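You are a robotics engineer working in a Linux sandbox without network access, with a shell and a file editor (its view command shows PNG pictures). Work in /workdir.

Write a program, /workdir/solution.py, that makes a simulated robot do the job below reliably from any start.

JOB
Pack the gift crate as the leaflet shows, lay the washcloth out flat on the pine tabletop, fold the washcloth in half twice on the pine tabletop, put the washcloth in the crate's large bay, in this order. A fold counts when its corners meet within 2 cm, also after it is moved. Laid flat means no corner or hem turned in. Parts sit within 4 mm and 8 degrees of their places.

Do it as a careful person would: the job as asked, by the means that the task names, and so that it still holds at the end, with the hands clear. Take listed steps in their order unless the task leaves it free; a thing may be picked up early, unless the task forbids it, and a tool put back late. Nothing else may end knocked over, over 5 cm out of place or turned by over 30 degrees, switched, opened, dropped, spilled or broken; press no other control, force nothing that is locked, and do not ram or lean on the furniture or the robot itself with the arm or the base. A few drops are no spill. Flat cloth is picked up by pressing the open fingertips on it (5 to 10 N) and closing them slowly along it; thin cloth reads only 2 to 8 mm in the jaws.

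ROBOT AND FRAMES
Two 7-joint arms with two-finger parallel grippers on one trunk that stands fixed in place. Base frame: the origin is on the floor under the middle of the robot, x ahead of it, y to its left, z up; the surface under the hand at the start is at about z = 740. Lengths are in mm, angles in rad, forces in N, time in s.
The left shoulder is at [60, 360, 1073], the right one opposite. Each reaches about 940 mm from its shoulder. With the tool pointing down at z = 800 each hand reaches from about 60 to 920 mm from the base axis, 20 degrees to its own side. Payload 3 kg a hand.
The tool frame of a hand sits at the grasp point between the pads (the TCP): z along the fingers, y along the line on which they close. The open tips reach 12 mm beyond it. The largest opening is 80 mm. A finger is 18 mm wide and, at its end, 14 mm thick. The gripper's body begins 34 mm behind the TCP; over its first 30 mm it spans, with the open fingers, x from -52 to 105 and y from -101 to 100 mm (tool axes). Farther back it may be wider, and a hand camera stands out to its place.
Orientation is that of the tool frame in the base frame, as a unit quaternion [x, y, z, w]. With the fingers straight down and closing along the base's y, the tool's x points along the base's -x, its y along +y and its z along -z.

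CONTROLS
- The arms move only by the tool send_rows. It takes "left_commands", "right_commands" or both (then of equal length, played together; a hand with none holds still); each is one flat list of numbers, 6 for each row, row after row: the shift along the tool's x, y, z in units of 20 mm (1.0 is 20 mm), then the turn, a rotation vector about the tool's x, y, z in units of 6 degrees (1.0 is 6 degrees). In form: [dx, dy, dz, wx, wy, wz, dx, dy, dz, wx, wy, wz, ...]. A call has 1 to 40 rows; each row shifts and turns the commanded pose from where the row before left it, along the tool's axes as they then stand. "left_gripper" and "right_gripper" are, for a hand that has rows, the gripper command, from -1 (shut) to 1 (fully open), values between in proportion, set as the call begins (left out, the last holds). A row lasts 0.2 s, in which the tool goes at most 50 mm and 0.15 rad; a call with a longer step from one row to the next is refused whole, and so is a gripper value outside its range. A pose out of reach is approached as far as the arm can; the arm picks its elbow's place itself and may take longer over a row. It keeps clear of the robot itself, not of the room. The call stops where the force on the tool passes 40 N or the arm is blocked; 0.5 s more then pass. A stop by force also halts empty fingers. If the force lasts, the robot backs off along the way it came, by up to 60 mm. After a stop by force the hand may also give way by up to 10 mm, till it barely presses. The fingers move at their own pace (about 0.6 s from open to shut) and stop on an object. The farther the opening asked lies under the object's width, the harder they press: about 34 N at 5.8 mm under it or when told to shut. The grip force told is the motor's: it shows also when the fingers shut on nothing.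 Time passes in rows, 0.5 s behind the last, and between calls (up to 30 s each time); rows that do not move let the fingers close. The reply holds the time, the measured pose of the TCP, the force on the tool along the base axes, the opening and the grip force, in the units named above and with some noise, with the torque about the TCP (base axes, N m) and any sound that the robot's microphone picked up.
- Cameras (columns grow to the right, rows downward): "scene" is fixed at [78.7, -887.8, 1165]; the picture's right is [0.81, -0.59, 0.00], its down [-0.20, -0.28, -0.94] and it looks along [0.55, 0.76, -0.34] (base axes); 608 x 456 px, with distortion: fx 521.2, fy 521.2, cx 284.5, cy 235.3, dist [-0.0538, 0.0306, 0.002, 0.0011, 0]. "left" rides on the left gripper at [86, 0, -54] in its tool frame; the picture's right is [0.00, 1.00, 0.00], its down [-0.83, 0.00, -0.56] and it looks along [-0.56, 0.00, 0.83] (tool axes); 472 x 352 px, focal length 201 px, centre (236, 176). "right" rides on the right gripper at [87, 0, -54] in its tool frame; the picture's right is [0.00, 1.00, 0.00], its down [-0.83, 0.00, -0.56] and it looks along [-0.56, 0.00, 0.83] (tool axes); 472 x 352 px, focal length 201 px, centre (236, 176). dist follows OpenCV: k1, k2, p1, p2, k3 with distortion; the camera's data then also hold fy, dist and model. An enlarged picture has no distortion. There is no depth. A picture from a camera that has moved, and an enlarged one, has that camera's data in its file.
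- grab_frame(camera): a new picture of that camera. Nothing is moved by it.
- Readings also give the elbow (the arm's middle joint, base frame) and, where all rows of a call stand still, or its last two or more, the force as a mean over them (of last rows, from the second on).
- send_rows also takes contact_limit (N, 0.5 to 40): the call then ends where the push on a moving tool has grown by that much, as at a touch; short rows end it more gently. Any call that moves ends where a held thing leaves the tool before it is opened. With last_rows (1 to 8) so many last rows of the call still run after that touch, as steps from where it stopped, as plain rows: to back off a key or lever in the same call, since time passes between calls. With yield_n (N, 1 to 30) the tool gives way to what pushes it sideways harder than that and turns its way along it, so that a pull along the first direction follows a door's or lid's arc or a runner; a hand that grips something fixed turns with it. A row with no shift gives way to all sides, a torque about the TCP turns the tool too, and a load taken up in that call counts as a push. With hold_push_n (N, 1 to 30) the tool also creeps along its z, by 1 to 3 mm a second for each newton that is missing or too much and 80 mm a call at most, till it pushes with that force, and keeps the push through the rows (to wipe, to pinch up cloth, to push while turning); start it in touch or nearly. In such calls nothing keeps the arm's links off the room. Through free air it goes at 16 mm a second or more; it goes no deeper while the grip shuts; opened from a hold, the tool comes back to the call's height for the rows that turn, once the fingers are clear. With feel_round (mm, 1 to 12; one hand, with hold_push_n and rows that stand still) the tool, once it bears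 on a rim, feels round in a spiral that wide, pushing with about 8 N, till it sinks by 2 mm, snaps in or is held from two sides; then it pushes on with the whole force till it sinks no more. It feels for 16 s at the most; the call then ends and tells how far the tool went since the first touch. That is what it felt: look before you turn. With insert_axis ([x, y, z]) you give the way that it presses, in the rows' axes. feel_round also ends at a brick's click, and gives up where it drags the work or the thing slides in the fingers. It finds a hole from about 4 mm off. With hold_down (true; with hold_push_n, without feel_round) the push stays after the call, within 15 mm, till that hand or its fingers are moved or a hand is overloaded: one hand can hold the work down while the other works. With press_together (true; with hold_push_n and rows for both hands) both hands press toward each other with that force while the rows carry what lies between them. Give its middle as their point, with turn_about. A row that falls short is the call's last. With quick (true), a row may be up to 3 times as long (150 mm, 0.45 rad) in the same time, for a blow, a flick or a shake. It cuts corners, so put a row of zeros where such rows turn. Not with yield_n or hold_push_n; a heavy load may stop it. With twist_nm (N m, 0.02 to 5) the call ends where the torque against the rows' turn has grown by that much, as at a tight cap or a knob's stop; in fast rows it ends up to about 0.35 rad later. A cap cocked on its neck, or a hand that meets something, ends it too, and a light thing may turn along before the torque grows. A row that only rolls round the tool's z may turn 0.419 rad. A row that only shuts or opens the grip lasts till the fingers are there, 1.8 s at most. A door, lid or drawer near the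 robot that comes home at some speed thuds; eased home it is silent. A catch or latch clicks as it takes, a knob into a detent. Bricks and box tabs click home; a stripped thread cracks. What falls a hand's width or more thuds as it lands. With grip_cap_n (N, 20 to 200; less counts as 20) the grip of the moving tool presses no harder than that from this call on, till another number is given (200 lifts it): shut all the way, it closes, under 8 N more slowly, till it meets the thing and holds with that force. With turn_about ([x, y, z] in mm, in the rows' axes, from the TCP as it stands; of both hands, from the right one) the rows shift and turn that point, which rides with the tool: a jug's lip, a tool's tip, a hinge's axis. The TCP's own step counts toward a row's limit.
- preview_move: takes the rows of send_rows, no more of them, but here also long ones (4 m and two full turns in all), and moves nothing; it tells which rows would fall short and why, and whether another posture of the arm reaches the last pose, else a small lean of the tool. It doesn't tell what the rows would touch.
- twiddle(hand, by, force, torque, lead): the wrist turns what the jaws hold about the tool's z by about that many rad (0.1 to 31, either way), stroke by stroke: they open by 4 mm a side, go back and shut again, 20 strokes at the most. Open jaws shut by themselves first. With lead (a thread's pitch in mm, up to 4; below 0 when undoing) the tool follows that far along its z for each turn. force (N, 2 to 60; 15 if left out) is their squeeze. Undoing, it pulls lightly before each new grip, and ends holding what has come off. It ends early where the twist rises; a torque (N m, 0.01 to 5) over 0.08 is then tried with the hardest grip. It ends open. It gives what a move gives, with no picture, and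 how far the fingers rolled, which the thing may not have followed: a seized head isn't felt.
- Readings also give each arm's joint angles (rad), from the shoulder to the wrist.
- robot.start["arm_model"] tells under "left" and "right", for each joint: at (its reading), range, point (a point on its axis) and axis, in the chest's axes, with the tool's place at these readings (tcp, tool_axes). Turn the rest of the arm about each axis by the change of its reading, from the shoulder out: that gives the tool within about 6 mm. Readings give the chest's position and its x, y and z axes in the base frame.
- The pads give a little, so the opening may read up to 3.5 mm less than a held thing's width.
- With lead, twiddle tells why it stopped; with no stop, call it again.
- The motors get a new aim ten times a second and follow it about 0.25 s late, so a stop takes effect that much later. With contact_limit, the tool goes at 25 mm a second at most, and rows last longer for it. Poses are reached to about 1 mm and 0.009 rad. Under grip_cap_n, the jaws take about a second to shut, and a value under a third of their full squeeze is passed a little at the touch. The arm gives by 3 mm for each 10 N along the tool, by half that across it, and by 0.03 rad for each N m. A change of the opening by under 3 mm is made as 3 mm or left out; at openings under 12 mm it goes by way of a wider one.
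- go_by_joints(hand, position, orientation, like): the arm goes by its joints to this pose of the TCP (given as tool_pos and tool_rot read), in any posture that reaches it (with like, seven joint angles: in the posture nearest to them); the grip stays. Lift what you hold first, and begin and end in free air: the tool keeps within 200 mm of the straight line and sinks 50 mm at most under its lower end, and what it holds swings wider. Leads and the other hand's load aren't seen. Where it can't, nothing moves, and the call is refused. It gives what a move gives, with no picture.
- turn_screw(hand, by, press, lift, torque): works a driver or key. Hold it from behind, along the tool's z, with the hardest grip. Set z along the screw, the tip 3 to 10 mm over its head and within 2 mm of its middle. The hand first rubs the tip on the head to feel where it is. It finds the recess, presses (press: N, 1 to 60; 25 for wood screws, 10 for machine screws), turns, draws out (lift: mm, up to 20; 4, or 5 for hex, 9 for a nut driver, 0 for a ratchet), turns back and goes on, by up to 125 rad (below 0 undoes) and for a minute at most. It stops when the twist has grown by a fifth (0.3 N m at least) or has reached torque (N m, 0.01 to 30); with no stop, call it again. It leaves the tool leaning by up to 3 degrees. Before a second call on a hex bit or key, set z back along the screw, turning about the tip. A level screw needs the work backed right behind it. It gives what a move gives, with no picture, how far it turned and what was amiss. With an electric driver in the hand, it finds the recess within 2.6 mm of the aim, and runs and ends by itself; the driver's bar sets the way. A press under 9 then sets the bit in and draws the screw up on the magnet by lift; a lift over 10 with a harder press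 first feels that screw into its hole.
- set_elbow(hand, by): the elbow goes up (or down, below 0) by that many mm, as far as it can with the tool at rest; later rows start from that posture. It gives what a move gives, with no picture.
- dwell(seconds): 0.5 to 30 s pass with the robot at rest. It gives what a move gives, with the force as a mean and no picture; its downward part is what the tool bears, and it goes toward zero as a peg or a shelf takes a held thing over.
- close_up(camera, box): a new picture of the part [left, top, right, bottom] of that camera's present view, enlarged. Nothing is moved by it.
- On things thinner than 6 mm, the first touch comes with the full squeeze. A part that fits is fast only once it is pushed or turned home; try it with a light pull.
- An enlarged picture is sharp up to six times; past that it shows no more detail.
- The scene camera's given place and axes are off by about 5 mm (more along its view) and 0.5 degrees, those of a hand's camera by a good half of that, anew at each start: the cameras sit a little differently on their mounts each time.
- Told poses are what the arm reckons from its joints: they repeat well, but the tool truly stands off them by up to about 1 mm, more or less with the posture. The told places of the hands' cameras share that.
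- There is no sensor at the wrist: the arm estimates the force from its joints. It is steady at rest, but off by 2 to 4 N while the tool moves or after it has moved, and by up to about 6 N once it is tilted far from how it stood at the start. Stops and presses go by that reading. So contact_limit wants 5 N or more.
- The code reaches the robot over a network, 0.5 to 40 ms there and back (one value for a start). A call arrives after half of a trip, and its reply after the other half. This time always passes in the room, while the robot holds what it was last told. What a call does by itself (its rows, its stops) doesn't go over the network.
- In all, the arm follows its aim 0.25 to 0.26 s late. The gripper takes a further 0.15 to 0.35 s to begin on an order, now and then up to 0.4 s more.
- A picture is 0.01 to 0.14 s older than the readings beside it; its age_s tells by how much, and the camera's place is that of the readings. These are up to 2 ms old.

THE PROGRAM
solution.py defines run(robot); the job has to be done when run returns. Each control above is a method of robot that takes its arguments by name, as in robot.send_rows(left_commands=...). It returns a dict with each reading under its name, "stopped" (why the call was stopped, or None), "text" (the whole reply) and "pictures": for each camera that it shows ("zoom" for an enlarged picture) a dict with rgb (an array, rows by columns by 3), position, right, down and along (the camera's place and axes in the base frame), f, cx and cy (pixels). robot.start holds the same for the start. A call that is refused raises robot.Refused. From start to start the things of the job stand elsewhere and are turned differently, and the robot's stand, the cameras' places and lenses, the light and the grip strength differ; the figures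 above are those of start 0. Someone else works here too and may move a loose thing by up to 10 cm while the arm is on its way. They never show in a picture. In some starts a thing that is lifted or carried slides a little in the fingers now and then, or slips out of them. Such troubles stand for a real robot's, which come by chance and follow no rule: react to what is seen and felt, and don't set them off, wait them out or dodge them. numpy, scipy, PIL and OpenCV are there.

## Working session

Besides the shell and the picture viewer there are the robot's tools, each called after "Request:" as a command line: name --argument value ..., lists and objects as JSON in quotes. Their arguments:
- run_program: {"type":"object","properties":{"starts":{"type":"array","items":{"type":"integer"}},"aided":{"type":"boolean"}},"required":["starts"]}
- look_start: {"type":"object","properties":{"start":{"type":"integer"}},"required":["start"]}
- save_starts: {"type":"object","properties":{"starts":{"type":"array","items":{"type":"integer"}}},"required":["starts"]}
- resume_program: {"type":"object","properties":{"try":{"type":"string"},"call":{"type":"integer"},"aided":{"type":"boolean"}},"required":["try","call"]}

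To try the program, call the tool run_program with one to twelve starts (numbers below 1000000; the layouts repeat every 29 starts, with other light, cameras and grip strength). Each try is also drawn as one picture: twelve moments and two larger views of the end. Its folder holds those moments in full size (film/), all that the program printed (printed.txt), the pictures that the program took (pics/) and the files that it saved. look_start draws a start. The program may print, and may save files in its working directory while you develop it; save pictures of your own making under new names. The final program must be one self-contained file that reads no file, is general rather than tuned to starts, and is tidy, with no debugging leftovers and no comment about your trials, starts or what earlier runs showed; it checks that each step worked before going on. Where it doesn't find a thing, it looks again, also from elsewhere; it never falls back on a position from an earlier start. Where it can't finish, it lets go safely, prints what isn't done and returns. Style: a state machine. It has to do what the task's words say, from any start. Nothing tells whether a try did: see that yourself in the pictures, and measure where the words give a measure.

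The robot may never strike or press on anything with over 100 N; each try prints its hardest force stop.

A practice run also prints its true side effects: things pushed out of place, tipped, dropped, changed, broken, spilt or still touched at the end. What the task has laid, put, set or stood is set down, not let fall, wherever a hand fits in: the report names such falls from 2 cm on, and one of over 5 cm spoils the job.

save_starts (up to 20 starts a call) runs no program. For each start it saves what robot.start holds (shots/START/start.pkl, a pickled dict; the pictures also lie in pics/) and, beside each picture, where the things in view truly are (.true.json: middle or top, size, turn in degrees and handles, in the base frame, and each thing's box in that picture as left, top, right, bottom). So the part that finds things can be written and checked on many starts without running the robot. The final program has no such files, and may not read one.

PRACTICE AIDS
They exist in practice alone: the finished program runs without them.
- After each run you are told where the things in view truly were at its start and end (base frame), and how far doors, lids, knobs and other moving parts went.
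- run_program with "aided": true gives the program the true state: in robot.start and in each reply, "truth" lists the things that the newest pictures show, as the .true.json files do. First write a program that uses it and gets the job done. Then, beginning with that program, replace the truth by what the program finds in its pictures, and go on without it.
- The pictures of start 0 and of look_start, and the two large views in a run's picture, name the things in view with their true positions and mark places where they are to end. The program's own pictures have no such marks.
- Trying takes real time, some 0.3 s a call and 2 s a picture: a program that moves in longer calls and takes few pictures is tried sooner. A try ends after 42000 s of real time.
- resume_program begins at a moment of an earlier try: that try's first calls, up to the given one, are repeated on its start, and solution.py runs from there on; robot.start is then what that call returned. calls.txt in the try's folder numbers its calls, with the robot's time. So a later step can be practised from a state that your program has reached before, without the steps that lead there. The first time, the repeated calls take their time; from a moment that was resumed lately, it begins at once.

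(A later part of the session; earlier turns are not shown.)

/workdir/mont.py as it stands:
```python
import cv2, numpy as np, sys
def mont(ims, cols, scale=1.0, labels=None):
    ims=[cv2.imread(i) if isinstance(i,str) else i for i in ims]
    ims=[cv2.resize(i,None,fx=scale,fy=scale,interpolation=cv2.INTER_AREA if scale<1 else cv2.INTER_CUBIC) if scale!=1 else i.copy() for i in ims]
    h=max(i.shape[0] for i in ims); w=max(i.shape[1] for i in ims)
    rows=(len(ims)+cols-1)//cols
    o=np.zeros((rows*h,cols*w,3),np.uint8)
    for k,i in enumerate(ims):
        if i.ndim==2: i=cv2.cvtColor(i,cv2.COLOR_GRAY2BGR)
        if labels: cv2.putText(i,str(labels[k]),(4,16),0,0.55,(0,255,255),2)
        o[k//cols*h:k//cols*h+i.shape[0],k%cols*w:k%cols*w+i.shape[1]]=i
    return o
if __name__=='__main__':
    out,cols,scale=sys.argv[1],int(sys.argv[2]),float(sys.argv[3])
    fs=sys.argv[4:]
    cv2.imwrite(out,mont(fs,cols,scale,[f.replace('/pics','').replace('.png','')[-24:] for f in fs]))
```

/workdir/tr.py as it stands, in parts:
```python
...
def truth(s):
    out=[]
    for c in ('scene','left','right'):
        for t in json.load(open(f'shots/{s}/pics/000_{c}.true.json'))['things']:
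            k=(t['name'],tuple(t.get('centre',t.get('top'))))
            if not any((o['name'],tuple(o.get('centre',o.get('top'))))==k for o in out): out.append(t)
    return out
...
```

View /workdir/runs/004_start0/film.png

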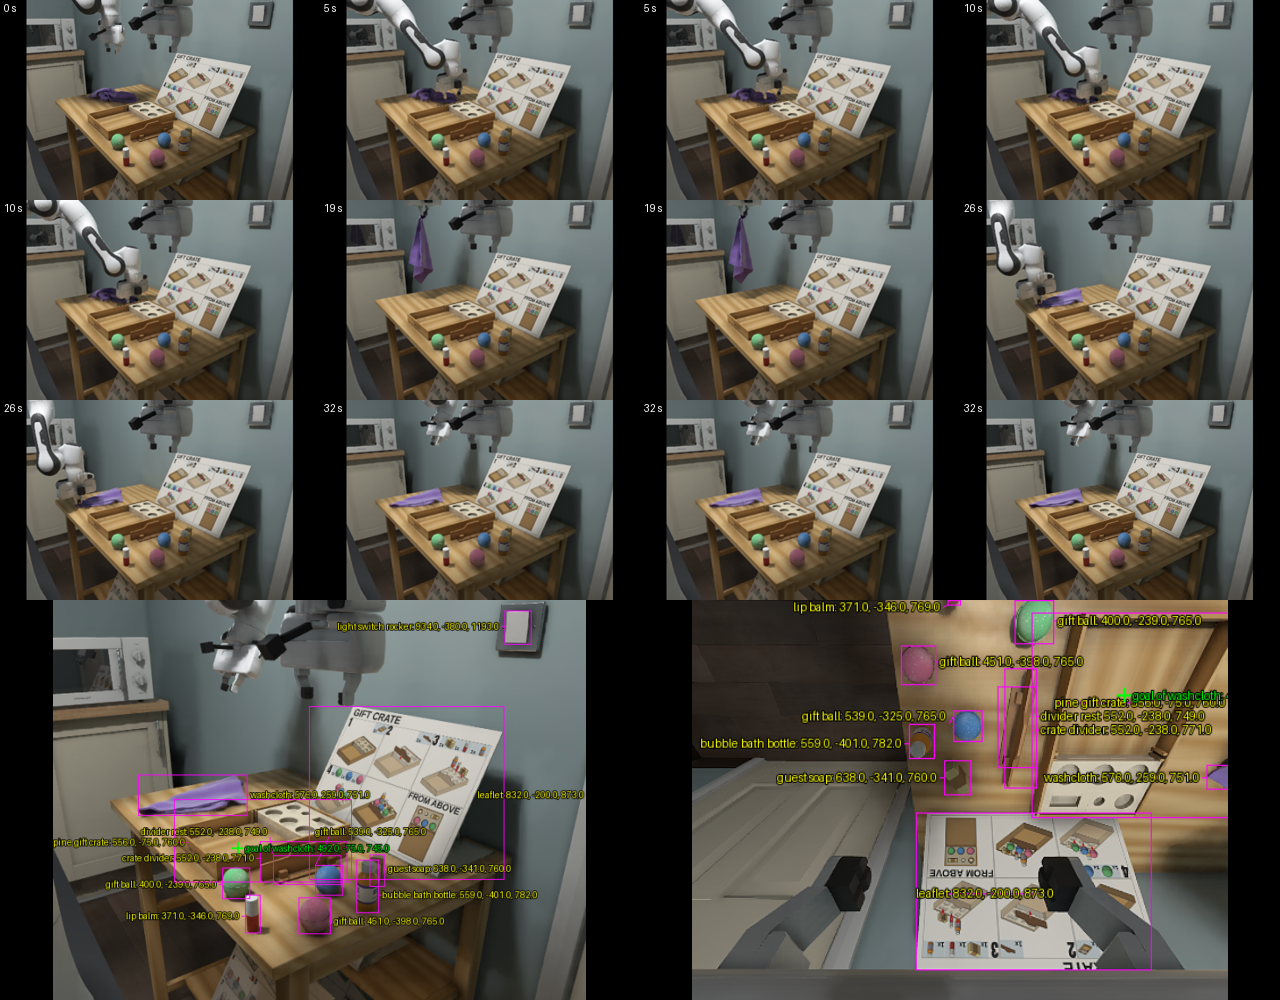

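```bash
cd /workdir; mkdir -p src; cat > src/a_base.py <<'E'
import itertools

import cv2
import numpy as np
from scipy import ndimage
from scipy.optimize import least_squares
from scipy.spatial.transform import Rotation

HANDS = ("left", "right")
SHOULDER = {"left": np.array([60.0, 360.0, 1073.0]), "right": np.array([60.0, -360.0, 1073.0])}
TABLE_Z = 740.0
TIP = 12.0                      # fingertips beyond the TCP
WRIST_REACH = 706.0             # shoulder to wrist, a little short of the straight arm
WRIST_ROLL = (-3.648, 2.077)    # range of the last joint
DOWN = np.diag([-1.0, 1.0, -1.0])
UP = np.array([0.0, 0.0, 1.0])


class Trouble(Exception):
    """A step did not work; the state machine decides whether to try it again."""


# ---------------------------------------------------------------- geometry

def unit(v):
    return np.asarray(v, float) / max(np.linalg.norm(v), 1e-9)


def wrap(angle, period=360.0):
    return (angle + period / 2) % period - period / 2


def bearing(v):
    return float(np.degrees(np.arctan2(v[1], v[0])))


def heading(angle):
    return np.array([np.cos(np.radians(angle)), np.sin(np.radians(angle))])


def about_z(angle):
    return Rotation.from_euler("z", angle, degrees=True).as_matrix()


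def at(xy, height):
    """The point that lies so high above the tabletop."""
    return np.array([xy[0], xy[1], TABLE_Z + height])


class Pose:
    """A tool pose: position, yaw from the straight-down stance, and the way the fingers lean (degrees)."""

    def __init__(self, pos, yaw=0.0, lean=(0.0, 0.0)):
        self.pos, self.yaw, self.lean = np.array(pos, float), float(yaw), np.array(lean, float)

    @classmethod
    def from_matrix(cls, pos, rot, yaw_near):
        lean = unit(rot[:2, 2]) * np.degrees(np.arccos(np.clip(-rot[2, 2], -1, 1)))
        turn = cls(pos, 0, lean).tilt.T @ rot @ DOWN
        return cls(pos, yaw_near + wrap(bearing(turn[:, 0]) - yaw_near), lean)

    @property
    def tilt(self):
        return Rotation.from_rotvec(np.radians([self.lean[1], -self.lean[0], 0])).as_matrix()

    @property
    def rot(self):
        return self.tilt @ about_z(self.yaw) @ DOWN

    def shifted(self, by):
        return Pose(self.pos + np.pad(np.asarray(by, float), (0, 3 - len(by))), self.yaw, self.lean)

    def raised_to(self, height):
        return Pose(at(self.pos, height), self.yaw, self.lean)

    def toward(self, other, share):
        return Pose(self.pos + (other.pos - self.pos) * share, self.yaw + (other.yaw - self.yaw) * share,
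                    self.lean + (other.lean - self.lean) * share)

    def place(self, points):
        """Points of the tool frame in the base frame."""
        return np.asarray(points, float) @ self.rot.T + self.pos


def yaw_range(hand, pos, margin=14.0):
    """The yaws that the wrist allows at a place."""
    out = bearing(np.asarray(pos)[:2] - SHOULDER[hand][:2])
    low, high = np.degrees(WRIST_ROLL) if hand == "left" else -np.degrees(WRIST_ROLL[::-1])
    return out + low + margin, out + high - margin


def allowed_yaws(hand, pos, yaw, period=360.0):
    low, high = yaw_range(hand, pos)
    return list(np.arange(low + (yaw - low) % period, high, period))


def reach_left(hand, pose):
    """How much farther the arm could stretch at this pose; below zero it is out of reach."""
    along = pose.rot[:, 2]
    flange = pose.pos - 207.0 * along - SHOULDER[hand]
    return WRIST_REACH - np.linalg.norm(flange - 88.0 * unit(flange - along * (flange @ along)))


def leaned_to_reach(hand, pose, most=70.0):
    """The pose with the fingers leaned away from the shoulder just as far as the reach needs."""
    out = unit((pose.pos - SHOULDER[hand])[:2])
    for angle in np.arange(0.0, most + 1, 2.0):
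        leaned = Pose(pose.pos, pose.yaw, pose.lean + out * angle)
        if reach_left(hand, leaned) >= 0:
            break
    return leaned


class View:
    """A picture with its camera."""

    def __init__(self, picture, mount=None):
        self.rgb = picture["rgb"]
        self.f, self.centre = picture["f"], np.array([picture["cx"], picture["cy"]]) - 0.5
        self.told_pos = np.array(picture["position"], float)
        axes = np.column_stack([picture[k] for k in ("right", "down", "along")])
        self.told_axes = Rotation.from_matrix(axes).as_matrix()
        self.correct(np.zeros(6) if mount is None else mount)

    def correct(self, mount):
        """Apply the camera's error on its mount: a shift and a turn in its own axes."""
        self.pos = self.told_pos + self.told_axes @ mount[:3]
        self.axes = self.told_axes @ Rotation.from_rotvec(mount[3:]).as_matrix()

    def pixels(self, points):
        seen = (np.asarray(points, float) - self.pos) @ self.axes
        return seen[..., :2] / np.maximum(seen[..., 2:], 1e-3) * self.f + self.centre

    def rays(self, pixels):
        flat = (np.asarray(pixels, float) - self.centre) / self.f
        rays = np.concatenate([flat, np.ones_like(flat[..., :1])], -1) @ self.axes.T
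        return rays / np.linalg.norm(rays, axis=-1, keepdims=True)

    def on_level(self, pixels, height):
        rays = self.rays(pixels)
        return self.pos + rays * (TABLE_Z + height - self.pos[2]) / np.minimum(rays[..., 2:], -1e-3)

    def shows(self, points, margin=0.0):
        px = self.pixels(points)
        return np.all((px >= margin) & (px <= np.array(self.rgb.shape[1::-1]) - 1 - margin), -1)

    def sample(self, points, image=None):
        px = np.clip(self.pixels(points), -1e4, 1e4).astype(np.float32)
        return cv2.remap(self.rgb if image is None else image, px[..., 0], px[..., 1], cv2.INTER_LINEAR)


class Grid:
    """A raster over the table: rows run along x, columns along y."""

    def __init__(self, low, high, step=1.0):
        self.low, self.step = np.array(low, float), step
        self.xy = np.stack(np.meshgrid(*(np.arange(a, b, step) for a, b in zip(low, high)), indexing="ij"), -1)

    def level(self, height):
        return np.concatenate([self.xy, np.full_like(self.xy[..., :1], TABLE_Z + height)], -1)

    def to_table(self, cells):
        """OpenCV's (column, row) as (x, y)."""
        return np.asarray(cells, float)[..., ::-1] * self.step + self.low

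    def read(self, image, xy):
        cells = np.moveaxis((np.asarray(xy, float) - self.low) / self.step, -1, 0)
        return ndimage.map_coordinates(image.astype(np.float32), cells.reshape(2, -1), order=1).reshape(cells.shape[1:])


# ---------------------------------------------------------------- the robot

class Arms:
    """The robot's controls in terms of poses in the base frame."""

    def __init__(self, robot):
        self.robot, self.now = robot, robot.start
        self.mount = {hand: np.zeros(6) for hand in HANDS}

    def pose(self, hand):
        pos = np.array(self.now[hand + "_tool_pos"])
        roll = np.degrees(self.now[hand + "_joint angles"][6])
        near = bearing(pos - SHOULDER[hand]) + (roll if hand == "left" else -roll)
        return Pose.from_matrix(pos, Rotation.from_quat(self.now[hand + "_tool_rot"]).as_matrix(), near)

    def gap(self, hand):
        return self.now[hand + "_finger_gap"]

    def force(self, hand):
        return np.array(self.now.get(hand + "_mean force", self.now[hand + "_wrist_force"]))

    def send(self, rows, gap=None, **options):
        """Play rows for one hand or both; returns why the call was stopped, if it was."""
        for hand, own in rows.items():
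            options[hand + "_commands"] = [float(v) for v in np.ravel(own)]
            opening = gap.get(hand) if isinstance(gap, dict) else gap
            if opening is not None:
                options[hand + "_gripper"] = float(np.clip(opening / 40.0 - 1, -1, 1))
        self.now = self.robot.send_rows(**options)
        return self.now["stopped"]

    def wait(self, hands, rows=1, **options):
        return self.send({hand: np.zeros((rows, 6)) for hand in ([hands] if hands in HANDS else hands)}, **options)

    def move(self, paths, step=46.0, rest=0, **options):
        """Lead the hands in step through their waypoints; `step` is mm a row, for all legs or for each."""
        paths = {hand: [path] if isinstance(path, Pose) else list(path) for hand, path in paths.items()}
        legs = max(map(len, paths.values()))
        paths = {hand: [self.pose(hand)] + path + path[-1:] * (legs - len(path)) for hand, path in paths.items()}
        poses = {hand: [] for hand in paths}
        for leg, length in enumerate(np.broadcast_to(step, legs)):
            ends = [path[leg:leg + 2] for path in paths.values()]
            count = int(np.ceil(max(max(np.linalg.norm(b.pos - a.pos) / length, 0.1,
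                                        (abs(b.yaw - a.yaw) + np.linalg.norm(b.lean - a.lean)) / 8.4)
                                    for a, b in ends)))
            for hand, (a, b) in zip(paths, ends):
                poses[hand] += [a.toward(b, (k + 1) / count) for k in range(count)]
        poses = {hand: own + own[-1:] * rest for hand, own in poses.items()}
        for first in range(0, max(map(len, poses.values())), 40):
            stopped = self.send({hand: self.rows(hand, own[first:first + 40]) for hand, own in poses.items()},
                                **options)
            if stopped:
                return stopped
        return None

    def rows(self, hand, poses):
        rows = []
        for a, b in itertools.pairwise([self.pose(hand)] + poses):
            shift = a.rot.T @ (b.pos - a.pos)
            turn = Rotation.from_matrix(a.rot.T @ b.rot).as_rotvec()
            shift *= min(1.0, 49.5 / max(np.linalg.norm(shift), 1e-9))
            turn *= min(1.0, 0.149 / max(np.linalg.norm(turn), 1e-9))
            rows.append(np.round(np.r_[shift / 20.0, np.degrees(turn) / 6.0], 6))
        return rows

    def look(self, hand, points=None, margin=6.0):
        """A picture from a hand's camera, enlarged to the given points if there are any."""
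        if points is None:
            return View(self.robot.grab_frame(camera=hand)["pictures"][hand], self.mount[hand])
        whole = self.camera_at(hand, self.pose(hand))
        size = np.array(whole.rgb.shape[1::-1])
        px = whole.pixels(points)
        low = np.clip(px.min(0) - margin, 0, size - 24)
        high = np.clip(px.max(0) + margin, low + 24, size)
        reply = self.robot.close_up(camera=hand, box=[int(v) for v in np.r_[low, high]])
        return View(reply["pictures"]["zoom"], self.mount[hand])

    def camera_at(self, hand, pose):
        """Where a hand's camera would be, with the tool at this pose."""
        start = self.robot.start
        view = View(start["pictures"][hand])
        turn = pose.rot @ Rotation.from_quat(start[hand + "_tool_rot"]).as_matrix().T
        view.told_pos = pose.pos + turn @ (view.told_pos - start[hand + "_tool_pos"])
        view.told_axes = turn @ view.told_axes
        view.correct(self.mount[hand])
        return view
E
cat > dev/trace.py <<'E'


# ---- development tracing (not part of the final program)
import pickle as _pk, time as _tm
class Tracer:
    def __init__(s,robot):
        s.r=robot; s.start=robot.start; s.Refused=robot.Refused; s.n=0; s.truth={}; s.t0=_tm.time(); s.read=robot.start; s._tr(robot.start)
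    def _tr(s,r):
        for t in r.get('truth') or []: s.truth[t['name']]=t
    def __getattr__(s,name):
        def f(**kw):
            try: r=getattr(s.r,name)(**kw)
            except s.r.Refused as e:
                print('   REFUSED',name,e); raise
            s.n+=1; s._tr(r)
            if name in('grab_frame','close_up'):
                p=dict(list(r['pictures'].values())[0]); p['cam']=kw['camera']; p['truth']=r.get('truth'); p['read']={k:v for k,v in s.read.items() if k not in('pictures','truth','text','arm_model')}
                p['rgb']=cv2.imencode('.png',p['rgb'])[1]
                _pk.dump(p,open('c%03d.pkl'%s.n,'wb')); print('  #%d %s %s'%(s.n,name,kw))
            elif 'time' in r:
                s.read=r
                o='  #%d t%.1f'%(s.n,r['time'])
                for h in HANDS:
                    if h+'_commands' in kw or kw.get('hand')==h:
                        a=Arms(s); a.now=r; p=a.pose(h)
                        o+=' %s[%d] %s y%.1f l%s F%s g%.1f'%(h[0].upper(),len(kw.get(h+'_commands',[]))//6,r[h+'_tool_pos'],p.yaw,np.round(p.lean,1).tolist(),np.round(a.force(h),1).tolist(),r[h+'_finger_gap'])
                o+=' '+' '.join('%s=%s'%(k,v) for k,v in kw.items() if 'comm' not in k and 'gripper' not in k)
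                if r['stopped']: o+=' STOP '+str(r['stopped'])
                ex=[l for l in r['text'].split('\n') if not l.startswith(('time','left_','right_','chest','left joints','right joints'))]
                if ex: o+=' TXT '+' | '.join(ex)
                print(o.replace(', ',','))
                for t in r.get('truth') or []:
                    if t['name']=='washcloth' and t['own_corners']!=s.__dict__.get('lc'):
                        s.lc=t['own_corners']; print('        cloth',str(np.int32(t['own_corners']).tolist()).replace(', ',','),t.get('lies_open'),t['top_z'],{k:v for k,v in t.items() if k not in('own_corners','corners','name','box','centre','top_z','lies_open')} or '')
            return r
        return f
E
cat > dev/util.py <<'E'
import sys,glob,pickle,os
sys.path[:0]=['/workdir','/workdir/dev']
import numpy as np, cv2
from mont import mont
np.set_printoptions(precision=2,suppress=True,linewidth=170)
def src(): return ''.join(open(f).read() for f in sorted(glob.glob('/workdir/src/*.py')))
def lp(f):
    p=pickle.load(open(f,'rb')); p['rgb']=cv2.imdecode(p['rgb'],1); return p
def rundir(n): return glob.glob('/workdir/runs/%03d_*'%int(n))[0]
E
cat > show.py <<'E'
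import sys; sys.path.insert(0,'dev')
from util import *
# usage: show.py cols scale run[:a-b or :a,b,c] ...
fs=[]
for a in sys.argv[3:]:
    r,_,sel=a.partition(':')
    for f in sorted(glob.glob(rundir(r)+'/c*.pkl')):
        n=int(os.path.basename(f)[1:-4])
        if not sel or any((int(s.split('-')[0])<=n<=int(s.split('-')[-1])) for s in sel.split(',')): fs.append((f,'%s:%d'%(r,n)))
cv2.imwrite('tmp/a.png',mont([lp(f)['rgb'][...,::-1] for f,_ in fs],int(sys.argv[1]),float(sys.argv[2]),[l for _,l in fs]))
E
cat > dev/x1.py <<'E'

def purple(rgb):
    r,g,b=np.moveaxis(cv2.GaussianBlur(rgb,(0,0),0.7).astype(np.float32)+4,-1,0)
    return ((b>1.22*g)&(r>1.0*g)&(b>1.02*r)).astype(np.float32)
def survey(A,T):
    p=leaned_to_reach('left',Pose(at(T+[-30,232],330),0,(-22,0)))
    A.move({'left':[A.pose('left').raised_to(max(150,A.pose('left').pos[2]-740)),p]},gap=80)
    G=Grid(T+[-330,20],T+[200,460])
    v=A.look('left',[at(T+[a,b],0) for a in(-310,150) for b in(30,440)])
    return G,v.sample(G.level(3),purple(v.rgb))>0.5
def inward(G,m,c):
    d=G.xy-c[:2]; k=m&(np.linalg.norm(d,axis=-1)<28)
    return unit(d[k].mean(0))
def pinch(A,h,xy,yaw,gap=44,high=110):
    p=leaned_to_reach(h,Pose(at(xy,20),yaw))
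    A.move({h:[p.raised_to(high),p.raised_to(45),p]},step=[46,46,25],gap=gap)
    A.wait(h,4,hold_push_n=7)
    A.wait(h,1,hold_push_n=7,gap=0,grip_cap_n=40)
    return p
def run(robot):
    R=Tracer(robot); A=Arms(R)
    T=np.array(R.truth['pine tabletop']['top'][:2])
    own=lambda k: np.array(R.truth['washcloth']['own_corners'][k])
    G,m=survey(A,T)
    c=own(2); d=inward(G,m,c)
    yaw=min(allowed_yaws('left',c,bearing(-d)),key=abs)
    p=pinch(A,'left',c[:2]+d*22,yaw)
    q=Pose(at(T+[-235,115],18),-135)
    A.move({'left':[p.raised_to(50),q.raised_to(50),q]},step=30)
    A.wait('left',1,gap=50)
    A.move({'left':[q.shifted(np.r_[heading(-135)*30,20]),q.shifted(np.r_[heading(-135)*30,100])]})
    G,m=survey(A,T)
    a=own(2); da=inward(G,m,a); b=own(3); db=inward(G,m,b)
    print('dirs',bearing(da),bearing(db))
    pa=pinch(A,'right',a[:2]+da*22,min(allowed_yaws('right',a,bearing(da),180),key=lambda y:abs(y-45)),high=140)
    pb=pinch(A,'left',b[:2]+db*22,min(allowed_yaws('left',b,bearing(db),180),key=lambda y:abs(y+110)))
    A.look('left'); A.look('right')
    def both(x,z,w): return {'right':leaned_to_reach('right',Pose(at(T+[x,225-w/2],z),45)),'left':leaned_to_reach('left',Pose(at(T+[x,225+w/2],z),-45))}
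    def path(*L): return {h:[l[h] for l in L] for h in HANDS}
    A.move(path({'right':pa.raised_to(200),'left':pb.raised_to(200)},both(-150,360,240)),step=35)
    R.grab_frame(camera='scene')
    A.move(both(-150,360,290),contact_limit=6)
    w=np.linalg.norm(A.pose('left').pos-A.pose('right').pos)-4; print('w',w)
    R.grab_frame(camera='scene'); A.look('left')
    x=min(45,790-T[0])
    A.move(path(both(x,330,w),both(x,290,w),both(x-40,210,w),both(x-255,40,w),both(x-280,18,w)),step=[35,20,30,30,20])
    A.wait(HANDS,1,gap=50)
    A.move({h:[A.pose(h).shifted([-25,0,15]),A.pose(h).shifted([-25,0,120])] for h in HANDS})
    A.move({'right':Pose(at(T+[-250,-150],250),45)})
    survey(A,T); R.grab_frame(camera='scene')
E
cat src/a_base.py dev/trace.py dev/x1.py > solution.py
```

```text
(no output)
```

Request:
run_program --starts '[0,15]' --aided true

```text
start 0: the program ran to its end; ended at 70 s after 30 calls; force stops 0; side effects: none; picture: runs/005_start0/film.png
truly, at the start (base frame, mm): crate divider middle [552.0, -238.0, 771.0], turned -4.0 degrees; bubble bath bottle middle [559.0, -401.0, 782.0], turned -49.0 degrees; lip balm middle [371.0, -346.0, 769.0], turned 141.0 degrees; guest soap middle [638.0, -341.0, 760.0], turned -145.0 degrees; gift ball middle [451.0, -398.0, 765.0], turned 143.0 degrees; gift ball middle [539.0, -325.0, 765.0], turned 0.0 degrees; gift ball middle [400.0, -239.0, 765.0], turned -77.0 degrees; washcloth middle [616.0, 261.0, 759.0], its own corners [[591.0, 371.0, 743.0], [555.0, 265.0, 743.0], [688.0, 100.0, 743.0], [717.0, 313.0, 744.0]], 35% lying open; pine tabletop top [648.0, -10.0, 740.0], turned -90.0 degrees; crate's large bay top [492.0, -75.0, 745.0], turned -90.0 degrees; pine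 gift crate middle [556.0, -75.0, 760.0], turned -90.0 degrees; divider rest middle [552.0, -238.0, 749.0], turned -94.0 degrees; leaflet middle [832.0, -200.0, 873.0], turned -90.0 degrees; light switch rocker middle [934.0, -380.0, 1193.0], turned to 7.0 degrees (shut -7.0, open 7.0)
truly, at the end (base frame, mm): crate divider middle [552.0, -238.0, 771.0], turned -4.0 degrees; bubble bath bottle middle [559.0, -401.0, 782.0], turned -49.0 degrees; lip balm middle [371.0, -346.0, 769.0], turned 141.0 degrees; guest soap middle [638.0, -341.0, 760.0], turned -145.0 degrees; gift ball middle [451.0, -398.0, 765.0], turned 143.0 degrees; gift ball middle [539.0, -325.0, 765.0], turned 0.0 degrees; gift ball middle [400.0, -239.0, 765.0], turned -77.0 degrees; washcloth middle [574.0, 97.0, 759.0], its own corners [[550.0, 149.0, 754.0], [658.0, 32.0, 743.0], [404.0, 60.0, 770.0], [680.0, 32.0, 755.0]], 30% lying open; pine tabletop top [648.0, -10.0, 740.0], turned -90.0 degrees; crate's large bay top [492.0, -75.0, 745.0], turned -90.0 degrees; divider rest middle [552.0, -238.0, 749.0], turned -94.0 degrees; pine gift crate middle [556.0, -75.0, 760.0], turned -90.0 degrees
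truly, parts that move: light switch rocker turns from -7 (shut) to 7 (open) degrees: 7 at the start, 7 to 7 on the way, 7 at the end
,743],[390,104,743],[660,185,746]] 0.41 789.0 
  #13 t34.5 R[1] [410.7,114.4,756.2] y31.3 l[0.2,-0.2] F[-1.0,0.6,7.1] g6.8 hold_push_n=7 grip_cap_n=40
        cloth [[611,331,743],[524,270,743],[393,104,756],[660,185,746]] 0.39 788.0 
  #14 t37.0 L[9] [639.5,192.6,759.9] y-23.5 l[-0.0,-0.1] F[-0.5,1.4,0.3] g43.9 
  #15 t38.3 L[4] [640.4,192.5,754.9] y-23.5 l[0.1,-0.0] F[-1.8,2.1,4.0] g43.9 hold_push_n=7
        cloth [[611,331,743],[524,270,743],[393,104,756],[661,185,743]] 0.39 788.0 
  #16 t40.8 L[1] [641.0,191.9,755.7] y-23.8 l[0.1,-0.0] F[-1.1,-0.3,6.0] g0.0 hold_push_n=7 grip_cap_n=40
        cloth [[619,320,743],[524,270,743],[393,104,756],[667,179,743]] 0.35 789.0 
  #17 grab_frame {'camera': 'left'}
  #18 grab_frame {'camera': 'right'}
  #19 t42.1 L[14] [639.7,194.1,821.5] y-23.4 l[-0.0,-0.2] F[-1.7,-0.5,-2.2] g0.0 R[14] [409.5,112.3,822.4] y31.2 l[-0.2,-0.1] F[-0.5,1.8,-0.8] g4.2  STOP stopped in row 3 (left hand): the held thing left the tool; the commanded pose is now the measured one TXT stopped in row 3 (left hand): the held thing left the tool; the commanded pose is now the measured one
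        cloth [[618,323,743],[524,269,743],[392,102,822],[658,168,746]] 0.37 822.0 
  #20 grab_frame {'camera': 'scene'}
  #21 t56.8 L[8] [497.8,360.2,1100.3] y-45.2 l[-0.1,0.1] F[-1.3,0.8,-1.8] g0.0 R[8] [498.1,69.1,1100.7] y44.8 l[-0.0,0.1] F[-2.5,1.5,-0.9] g3.9 contact_limit=6
        cloth [[555,157,743],[531,10,843],[483,55,1100],[560,28,838]] 0.13 1100.0 
w 287.10042940538585
  #22 grab_frame {'camera': 'scene'}
  #23 grab_frame {'camera': 'left'}
  #24 t62.0 L[23] [414.0,357.5,758.4] y-45.1 l[0.0,0.1] F[-0.8,0.4,-1.2] g0.0 R[23] [414.6,71.8,759.3] y45.1 l[0.4,0.0] F[1.1,0.3,6.5] g3.9 
        cloth [[550,148,754],[658,32,743],[400,57,759],[678,32,756]] 0.3 787.0 
  #25 t64.8 L[1] [414.0,357.6,758.6] y-44.8 l[0.0,0.1] F[-0.4,1.0,-0.8] g50.4 R[1] [415.0,71.8,761.5] y44.8 l[0.7,0.2] F[-0.7,0.5,0.3] g49.7 
        cloth [[550,149,754],[658,32,743],[404,58,768],[680,32,755]] 0.3 786.0 
  #26 t66.2 L[4] [387.8,358.2,876.9] y-44.7 l[0.0,0.0] F[0.3,-1.1,-2.3] g50.4 R[4] [390.4,71.8,877.3] y45.2 l[-0.0,0.1] F[-0.3,0.1,-0.6] g49.7 
        cloth [[550,149,754],[658,32,743],[404,60,770],[680,32,755]] 0.3 786.0 
  #27 t68.0 R[6] [396.6,-159.6,990.8] y45.0 l[0.1,0.0] F[-1.3,0.8,-0.7] g49.7 
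  #28 t70.4 L[9] [617.4,222.4,1070.7] y0.1 l[-21.9,0.1] F[-1.2,-0.7,0.4] g80.1 
  #29 close_up {'camera': 'left', 'box': [114, 0, 357, 246]}
  #30 grab_frame {'camera': 'scene'}

start 15: the program ran to its end; ended at 61 s after 30 calls; force stops 0; side effects: none; picture: runs/005_start15/film.png
truly, at the start (base frame, mm): crate divider middle [701.0, -72.0, 771.0], turned -6.0 degrees; bubble bath bottle middle [739.0, -204.0, 782.0], turned 50.0 degrees; lip balm middle [652.0, -136.0, 769.0], turned -178.0 degrees; guest soap middle [831.0, -220.0, 760.0], turned 45.0 degrees; gift ball middle [540.0, -236.0, 765.0], turned -83.0 degrees; gift ball middle [660.0, -220.0, 765.0], turned -6.0 degrees; gift ball middle [823.0, -139.0, 765.0], turned -85.0 degrees; washcloth middle [686.0, 403.0, 759.0], its own corners [[700.0, 491.0, 743.0], [626.0, 417.0, 743.0], [715.0, 228.0, 743.0], [791.0, 433.0, 744.0]], 37% lying open; pine tabletop top [798.0, 140.0, 740.0], turned -90.0 degrees; crate's large bay top [641.0, 75.0, 745.0], turned -90.0 degrees; divider rest middle [701.0, -72.0, 749.0], turned -96.0 degrees; pine gift crate middle [706.0, 75.0, 760.0], turned -90.0 degrees; leaflet middle [982.0, -50.0, 873.0], turned -90.0 degrees
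truly, at the end (base frame, mm): crate divider middle [701.0, -72.0, 771.0], turned -6.0 degrees; bubble bath bottle middle [739.0, -204.0, 782.0], turned 50.0 degrees; lip balm middle [652.0, -136.0, 769.0], turned -178.0 degrees; guest soap middle [831.0, -220.0, 760.0], turned 45.0 degrees; gift ball middle [540.0, -236.0, 765.0], turned -83.0 degrees; gift ball middle [660.0, -220.0, 765.0], turned -6.0 degrees; gift ball middle [823.0, -139.0, 765.0], turned -85.0 degrees; washcloth middle [817.0, 389.0, 753.0], its own corners [[817.0, 527.0, 743.0], [797.0, 281.0, 744.0], [859.0, 222.0, 761.0], [721.0, 474.0, 746.0]], 38% lying open; pine tabletop top [798.0, 140.0, 740.0], turned -90.0 degrees; crate's large bay top [641.0, 75.0, 745.0], turned -90.0 degrees; divider rest middle [701.0, -72.0, 749.0], turned -96.0 degrees; pine gift crate middle [706.0, 75.0, 760.0], turned -90.0 degrees
6,249,742],[777,390,744]] 0.38 793.0 
  #14 t36.1 L[26] [759.6,394.2,759.1] y-174.3 l[0.0,-0.1] F[0.9,0.1,1.1] g44.0 
  #15 t37.4 L[4] [760.5,394.5,755.7] y-174.3 l[0.0,-0.1] F[0.2,0.4,3.5] g44.0 hold_push_n=7
        cloth [[704,491,746],[622,426,743],[536,249,742],[778,390,743]] 0.38 793.0 
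  #16 t42.9 L[1] [760.3,393.8,755.6] y-174.3 l[-0.1,0.1] F[-1.3,-0.6,7.2] g4.2 hold_push_n=7 grip_cap_n=40
        cloth [[706,488,745],[622,426,743],[536,249,742],[781,385,742]] 0.33 793.0 
  #17 grab_frame {'camera': 'left'}
  #18 grab_frame {'camera': 'right'}
  #19 t47.9 L[22] [646.3,485.9,1096.8] y-45.0 l[0.3,-0.1] F[1.2,-1.1,0.8] g3.4 R[22] [648.2,244.7,1095.4] y44.7 l[16.7,17.0] F[-0.2,0.7,-1.9] g3.8 
        cloth [[647,496,819],[685,238,833],[638,234,1074],[665,502,1076]] 0.14 1104.0 
  #20 grab_frame {'camera': 'scene'}
  #21 t49.2 L[1] [647.1,489.5,1097.1] y-45.8 l[0.2,-0.3] F[1.6,-4.9,0.5] g3.8 R[1] [647.1,240.0,1097.2] y45.6 l[15.7,16.0] F[-0.3,4.9,-1.1] g3.8 contact_limit=6 STOP stopped in row 1 (right hand): the force on the tool changed by as much as was asked; the commanded pose now lies on the row's line,as far along as the tool got TXT stopped in row 1 (right hand): the force on the tool changed by as much as was asked; the commanded pose now lies on the row's line,as far along as the tool got
        cloth [[656,492,817],[662,231,832],[636,229,1077],[671,501,1076]] 0.11 1104.0 
w 245.50002004007936
  #22 grab_frame {'camera': 'scene'}
  #23 grab_frame {'camera': 'left'}
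  #24 t51.3 L[23] [790.5,486.2,1050.5] y-44.6 l[-0.4,0.0] F[-0.2,-8.8,4.4] g4.3 R[23] [787.8,240.7,1068.4] y44.7 l[54.4,43.9] F[-0.4,8.5,-3.6] g4.1  TXT right hand out of reach,approached as far as the arm can: row 7 (row 7: the arm is stretched; short by 20.0 mm and 0.0 rad)
        cloth [[806,443,770],[807,220,826],[794,243,1043],[815,496,1028]] 0.12 1089.0 
  #25 t54.3 L[1] [791.1,481.5,1051.0] y-45.1 l[-0.2,-0.3] F[0.8,-0.1,1.4] g50.5 R[1] [785.3,243.7,1066.7] y45.5 l[53.7,43.8] F[-0.3,-0.3,-2.2] g49.8 
        cloth [[817,527,743],[797,281,744],[859,222,761],[721,474,746]] 0.38 782.0 
  #26 t56.0 L[4] [764.3,490.3,1169.9] y-44.0 l[-0.1,0.1] F[0.6,0.2,0.9] g50.5 R[4] [765.5,233.5,1189.9] y44.0 l[55.0,43.9] F[-0.3,-1.2,-2.0] g49.8 
  #27 t58.4 R[9] [547.6,-10.0,990.5] y45.0 l[0.1,0.0] F[0.5,0.3,1.0] g49.8 
  #28 t60.9 L[8] [768.7,372.4,1069.7] y0.3 l[-11.9,0.4] F[1.3,0.4,2.1] g79.9 
  #29 close_up {'camera': 'left', 'box': [89, 0, 383, 216]}
  #30 grab_frame {'camera': 'scene'}
```

```bash
cd /workdir; for d in $(ls -d runs/*|tail -2); do echo $d; ls -l --time-style=full-iso $d/solution.py $d/printed.txt | cut -c30-; grep -v -e grab_ -e close_ $d/printed.txt; done; python3 show.py 4 0.8 5 6
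```

```text
runs/005_start0
5 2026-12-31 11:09:45.567277330 +0000 runs/005_start0/printed.txt
1 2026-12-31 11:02:52.201236382 +0000 runs/005_start0/solution.py
  #1 t1.5 L[4] [617.9,221.3,1069.8] y-0.4 l[-22.0,-0.2] F[-1.4,-0.8,-2.9] g80.1 
        cloth [[591,371,743],[555,265,743],[688,100,743],[717,313,744]] 0.35 798.0 
  #3 t5.5 L[17] [689.7,123.1,759.4] y-93.4 l[0.0,0.2] F[-0.9,-0.2,-2.3] g43.9 
  #4 t6.8 L[4] [690.6,123.1,754.8] y-93.2 l[0.0,0.2] F[-3.4,0.1,4.4] g44.2 hold_push_n=7
  #5 t12.3 L[1] [691.3,123.2,755.0] y-93.1 l[0.2,-0.0] F[-2.1,-1.1,6.8] g7.0 hold_push_n=7 grip_cap_n=40
        cloth [[591,371,743],[555,265,743],[690,101,756],[717,313,744]] 0.34 796.0 
  #6 t15.6 L[14] [411.9,106.8,756.2] y-135.1 l[0.3,0.4] F[-2.7,1.4,10.4] g4.2 
        cloth [[611,330,743],[524,270,743],[397,93,757],[660,185,746]] 0.38 789.0 
  #7 t18.3 L[1] [411.5,106.4,757.5] y-134.9 l[0.3,0.5] F[-1.6,-1.9,-0.6] g50.4 
        cloth [[611,331,743],[524,270,743],[395,94,744],[660,185,746]] 0.41 788.0 
  #8 t19.4 L[3] [391.7,84.9,853.0] y-135.3 l[-0.2,-0.3] F[-0.8,0.3,-0.7] g50.4 
        cloth [[611,331,743],[524,270,743],[391,102,743],[660,185,746]] 0.41 788.0 
  #9 t23.9 L[20] [619.3,221.0,1070.2] y0.1 l[-22.3,0.3] F[-2.4,-0.8,-1.3] g80.1 
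dirs 31.19709381577148 156.38095188197983
  #11 t27.7 R[16] [409.6,114.1,759.7] y31.3 l[0.1,-0.1] F[0.2,1.0,0.5] g43.9 
        cloth [[611,331,743],[524,270,743],[390,103,743],[660,185,746]] 0.41 789.0 
  #12 t29.1 R[4] [410.3,114.2,756.3] y31.2 l[0.2,0.1] F[-1.6,-1.3,4.7] g43.9 hold_push_n=7
        cloth [[611,331,743],[524,270,743],[390,104,743],[660,185,746]] 0.41 789.0 
  #13 t34.5 R[1] [410.7,114.4,756.2] y31.3 l[0.2,-0.2] F[-1.0,0.6,7.1] g6.8 hold_push_n=7 grip_cap_n=40
        cloth [[611,331,743],[524,270,743],[393,104,756],[660,185,746]] 0.39 788.0 
  #14 t37.0 L[9] [639.5,192.6,759.9] y-23.5 l[-0.0,-0.1] F[-0.5,1.4,0.3] g43.9 
  #15 t38.3 L[4] [640.4,192.5,754.9] y-23.5 l[0.1,-0.0] F[-1.8,2.1,4.0] g43.9 hold_push_n=7
        cloth [[611,331,743],[524,270,743],[393,104,756],[661,185,743]] 0.39 788.0 
  #16 t40.8 L[1] [641.0,191.9,755.7] y-23.8 l[0.1,-0.0] F[-1.1,-0.3,6.0] g0.0 hold_push_n=7 grip_cap_n=40
        cloth [[619,320,743],[524,270,743],[393,104,756],[667,179,743]] 0.35 789.0 
  #19 t42.1 L[14] [639.7,194.1,821.5] y-23.4 l[-0.0,-0.2] F[-1.7,-0.5,-2.2] g0.0 R[14] [409.5,112.3,822.4] y31.2 l[-0.2,-0.1] F[-0.5,1.8,-0.8] g4.2  STOP stopped in row 3 (left hand): the held thing left the tool; the commanded pose is now the measured one TXT stopped in row 3 (left hand): the held thing left the tool; the commanded pose is now the measured one
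        cloth [[618,323,743],[524,269,743],[392,102,822],[658,168,746]] 0.37 822.0 
  #21 t56.8 L[8] [497.8,360.2,1100.3] y-45.2 l[-0.1,0.1] F[-1.3,0.8,-1.8] g0.0 R[8] [498.1,69.1,1100.7] y44.8 l[-0.0,0.1] F[-2.5,1.5,-0.9] g3.9 contact_limit=6
        cloth [[555,157,743],[531,10,843],[483,55,1100],[560,28,838]] 0.13 1100.0 
w 287.10042940538585
  #24 t62.0 L[23] [414.0,357.5,758.4] y-45.1 l[0.0,0.1] F[-0.8,0.4,-1.2] g0.0 R[23] [414.6,71.8,759.3] y45.1 l[0.4,0.0] F[1.1,0.3,6.5] g3.9 
        cloth [[550,148,754],[658,32,743],[400,57,759],[678,32,756]] 0.3 787.0 
  #25 t64.8 L[1] [414.0,357.6,758.6] y-44.8 l[0.0,0.1] F[-0.4,1.0,-0.8] g50.4 R[1] [415.0,71.8,761.5] y44.8 l[0.7,0.2] F[-0.7,0.5,0.3] g49.7 
        cloth [[550,149,754],[658,32,743],[404,58,768],[680,32,755]] 0.3 786.0 
  #26 t66.2 L[4] [387.8,358.2,876.9] y-44.7 l[0.0,0.0] F[0.3,-1.1,-2.3] g50.4 R[4] [390.4,71.8,877.3] y45.2 l[-0.0,0.1] F[-0.3,0.1,-0.6] g49.7 
        cloth [[550,149,754],[658,32,743],[404,60,770],[680,32,755]] 0.3 786.0 
  #27 t68.0 R[6] [396.6,-159.6,990.8] y45.0 l[0.1,0.0] F[-1.3,0.8,-0.7] g49.7 
  #28 t70.4 L[9] [617.4,222.4,1070.7] y0.1 l[-21.9,0.1] F[-1.2,-0.7,0.4] g80.1 
runs/005_start15
4 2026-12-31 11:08:15.911984821 +0000 runs/005_start15/printed.txt
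1 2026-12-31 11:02:52.095593512 +0000 runs/005_start15/solution.py
  #1 t2.4 L[7] [768.1,372.5,1069.7] y-0.1 l[-12.1,0.4] F[1.0,0.2,1.1] g79.9 
        cloth [[700,491,743],[626,417,743],[715,228,743],[791,433,744]] 0.37 795.0 
  #3 t6.5 L[18] [721.3,247.9,761.3] y-106.6 l[-0.0,-0.2] F[0.7,0.6,1.6] g44.0 
  #4 t7.8 L[4] [721.4,247.8,756.0] y-106.6 l[-0.1,-0.1] F[0.9,0.8,2.8] g44.0 hold_push_n=7
        cloth [[700,491,743],[626,417,743],[715,227,743],[791,433,744]] 0.37 795.0 
  #5 t13.4 L[1] [722.3,247.3,755.5] y-106.5 l[0.2,-0.3] F[-0.6,0.3,7.0] g6.3 hold_push_n=7 grip_cap_n=40
        cloth [[700,491,743],[626,417,743],[717,225,751],[791,433,743]] 0.35 795.0 
  #6 t15.9 L[10] [561.8,255.3,757.0] y-134.9 l[-0.3,0.0] F[1.1,-0.3,2.4] g6.0 
        cloth [[705,483,745],[622,426,743],[546,239,754],[781,397,744]] 0.37 793.0 
  #7 t17.2 L[1] [561.9,255.2,756.3] y-134.9 l[-0.3,0.1] F[1.2,-0.4,2.7] g50.3 
        cloth [[705,484,745],[622,426,743],[538,246,745],[781,397,744]] 0.38 793.0 
  #8 t18.3 L[3] [541.4,233.1,857.9] y-135.2 l[0.1,0.0] F[0.9,0.1,0.2] g50.3 
        cloth [[705,484,745],[622,426,743],[535,248,743],[781,397,744]] 0.39 793.0 
  #9 t23.4 L[19] [768.8,373.4,1070.3] y0.3 l[-12.0,0.1] F[0.1,-0.7,0.4] g79.9 
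dirs 8.036989034969846 -173.91430606324974
  #11 t27.2 R[15] [556.8,250.4,759.7] y8.0 l[1.3,1.4] F[1.0,-1.6,0.2] g44.0 
        cloth [[705,484,745],[622,426,743],[535,249,744],[781,397,744]] 0.39 793.0 
  #12 t28.5 R[4] [557.2,251.4,755.2] y8.0 l[1.4,1.9] F[0.4,-1.8,4.0] g44.0 hold_push_n=7
        cloth [[705,485,745],[622,426,743],[535,250,744],[781,397,744]] 0.39 793.0 
  #13 t29.6 R[1] [557.3,252.5,755.9] y8.1 l[1.5,1.8] F[0.0,-0.8,6.8] g3.9 hold_push_n=7 grip_cap_n=40
        cloth [[704,491,746],[622,426,743],[536,249,742],[777,390,744]] 0.38 793.0 
  #14 t36.1 L[26] [759.6,394.2,759.1] y-174.3 l[0.0,-0.1] F[0.9,0.1,1.1] g44.0 
  #15 t37.4 L[4] [760.5,394.5,755.7] y-174.3 l[0.0,-0.1] F[0.2,0.4,3.5] g44.0 hold_push_n=7
        cloth [[704,491,746],[622,426,743],[536,249,742],[778,390,743]] 0.38 793.0 
  #16 t42.9 L[1] [760.3,393.8,755.6] y-174.3 l[-0.1,0.1] F[-1.3,-0.6,7.2] g4.2 hold_push_n=7 grip_cap_n=40
        cloth [[706,488,745],[622,426,743],[536,249,742],[781,385,742]] 0.33 793.0 
  #19 t47.9 L[22] [646.3,485.9,1096.8] y-45.0 l[0.3,-0.1] F[1.2,-1.1,0.8] g3.4 R[22] [648.2,244.7,1095.4] y44.7 l[16.7,17.0] F[-0.2,0.7,-1.9] g3.8 
        cloth [[647,496,819],[685,238,833],[638,234,1074],[665,502,1076]] 0.14 1104.0 
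  #21 t49.2 L[1] [647.1,489.5,1097.1] y-45.8 l[0.2,-0.3] F[1.6,-4.9,0.5] g3.8 R[1] [647.1,240.0,1097.2] y45.6 l[15.7,16.0] F[-0.3,4.9,-1.1] g3.8 contact_limit=6 STOP stopped in row 1 (right hand): the force on the tool changed by as much as was asked; the commanded pose now lies on the row's line,as far along as the tool got TXT stopped in row 1 (right hand): the force on the tool changed by as much as was asked; the commanded pose now lies on the row's line,as far along as the tool got
        cloth [[656,492,817],[662,231,832],[636,229,1077],[671,501,1076]] 0.11 1104.0 
w 245.50002004007936
  #24 t51.3 L[23] [790.5,486.2,1050.5] y-44.6 l[-0.4,0.0] F[-0.2,-8.8,4.4] g4.3 R[23] [787.8,240.7,1068.4] y44.7 l[54.4,43.9] F[-0.4,8.5,-3.6] g4.1  TXT right hand out of reach,approached as far as the arm can: row 7 (row 7: the arm is stretched; short by 20.0 mm and 0.0 rad)
        cloth [[806,443,770],[807,220,826],[794,243,1043],[815,496,1028]] 0.12 1089.0 
  #25 t54.3 L[1] [791.1,481.5,1051.0] y-45.1 l[-0.2,-0.3] F[0.8,-0.1,1.4] g50.5 R[1] [785.3,243.7,1066.7] y45.5 l[53.7,43.8] F[-0.3,-0.3,-2.2] g49.8 
        cloth [[817,527,743],[797,281,744],[859,222,761],[721,474,746]] 0.38 782.0 
  #26 t56.0 L[4] [764.3,490.3,1169.9] y-44.0 l[-0.1,0.1] F[0.6,0.2,0.9] g50.5 R[4] [765.5,233.5,1189.9] y44.0 l[55.0,43.9] F[-0.3,-1.2,-2.0] g49.8 
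  #27 t58.4 R[9] [547.6,-10.0,990.5] y45.0 l[0.1,0.0] F[0.5,0.3,1.0] g49.8 
  #28 t60.9 L[8] [768.7,372.4,1069.7] y0.3 l[-11.9,0.4] F[1.3,0.4,2.1] g79.9 Traceback (most recent call last):
  File "/workdir/show.py", line 7, in <module>
    for f in sorted(glob.glob(rundir(r)+'/c*.pkl')):
                              ~~~~~~^^^
  File "/workdir/dev/util.py", line 9, in rundir
    def rundir(n): return glob.glob('/workdir/runs/%03d_*'%int(n))[0]
                          ~~~~~~~~~~~~~~~~~~~~~~~~~~~~~~~~~~~~~~~~^^^
IndexError: list index out of range
```

View /workdir/tmp/a.png

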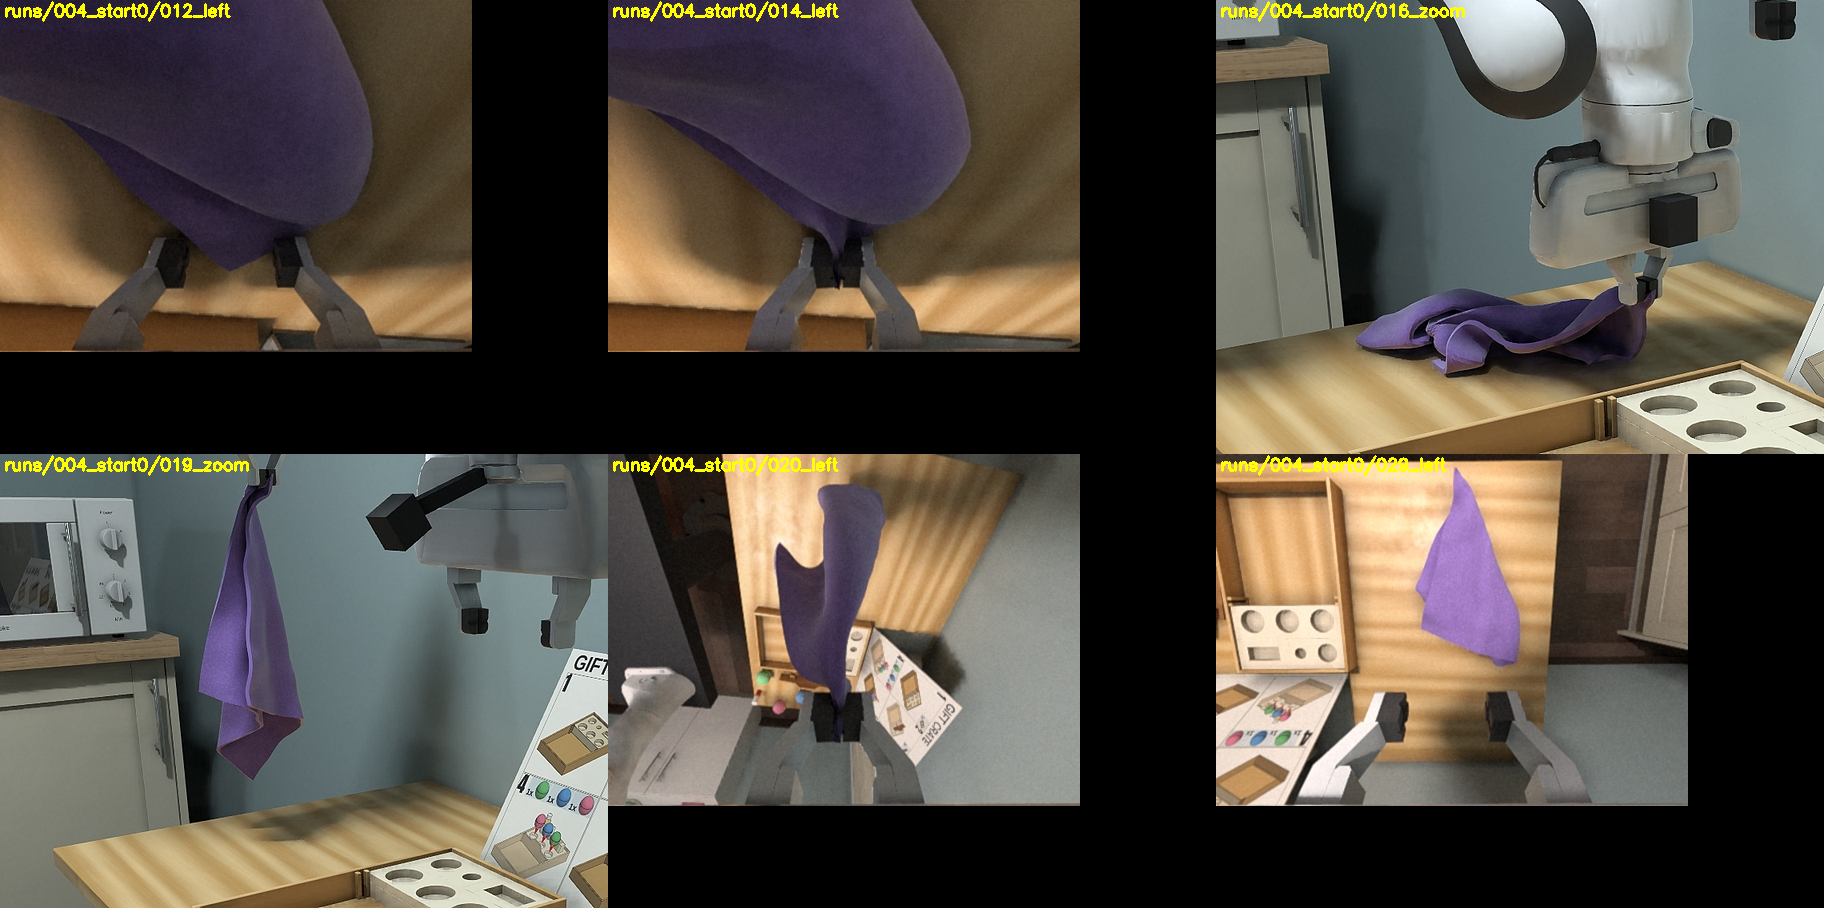

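```bash
cd /workdir; python3 - <<'E'
s=open('dev/util.py').read()
s=s.replace("def rundir(n): return glob.glob('/workdir/runs/%03d_*'%int(n))[0]","""def rundir(n):
    n,_,s=str(n).partition('.')
    return sorted(glob.glob('/workdir/runs/%03d_*'%int(n)+('t'+s if s else '')))[0]""")
open('dev/util.py','w').write(s)
E
python3 show.py 4 0.75 5.0 5.15
```

```text
(no output)
```

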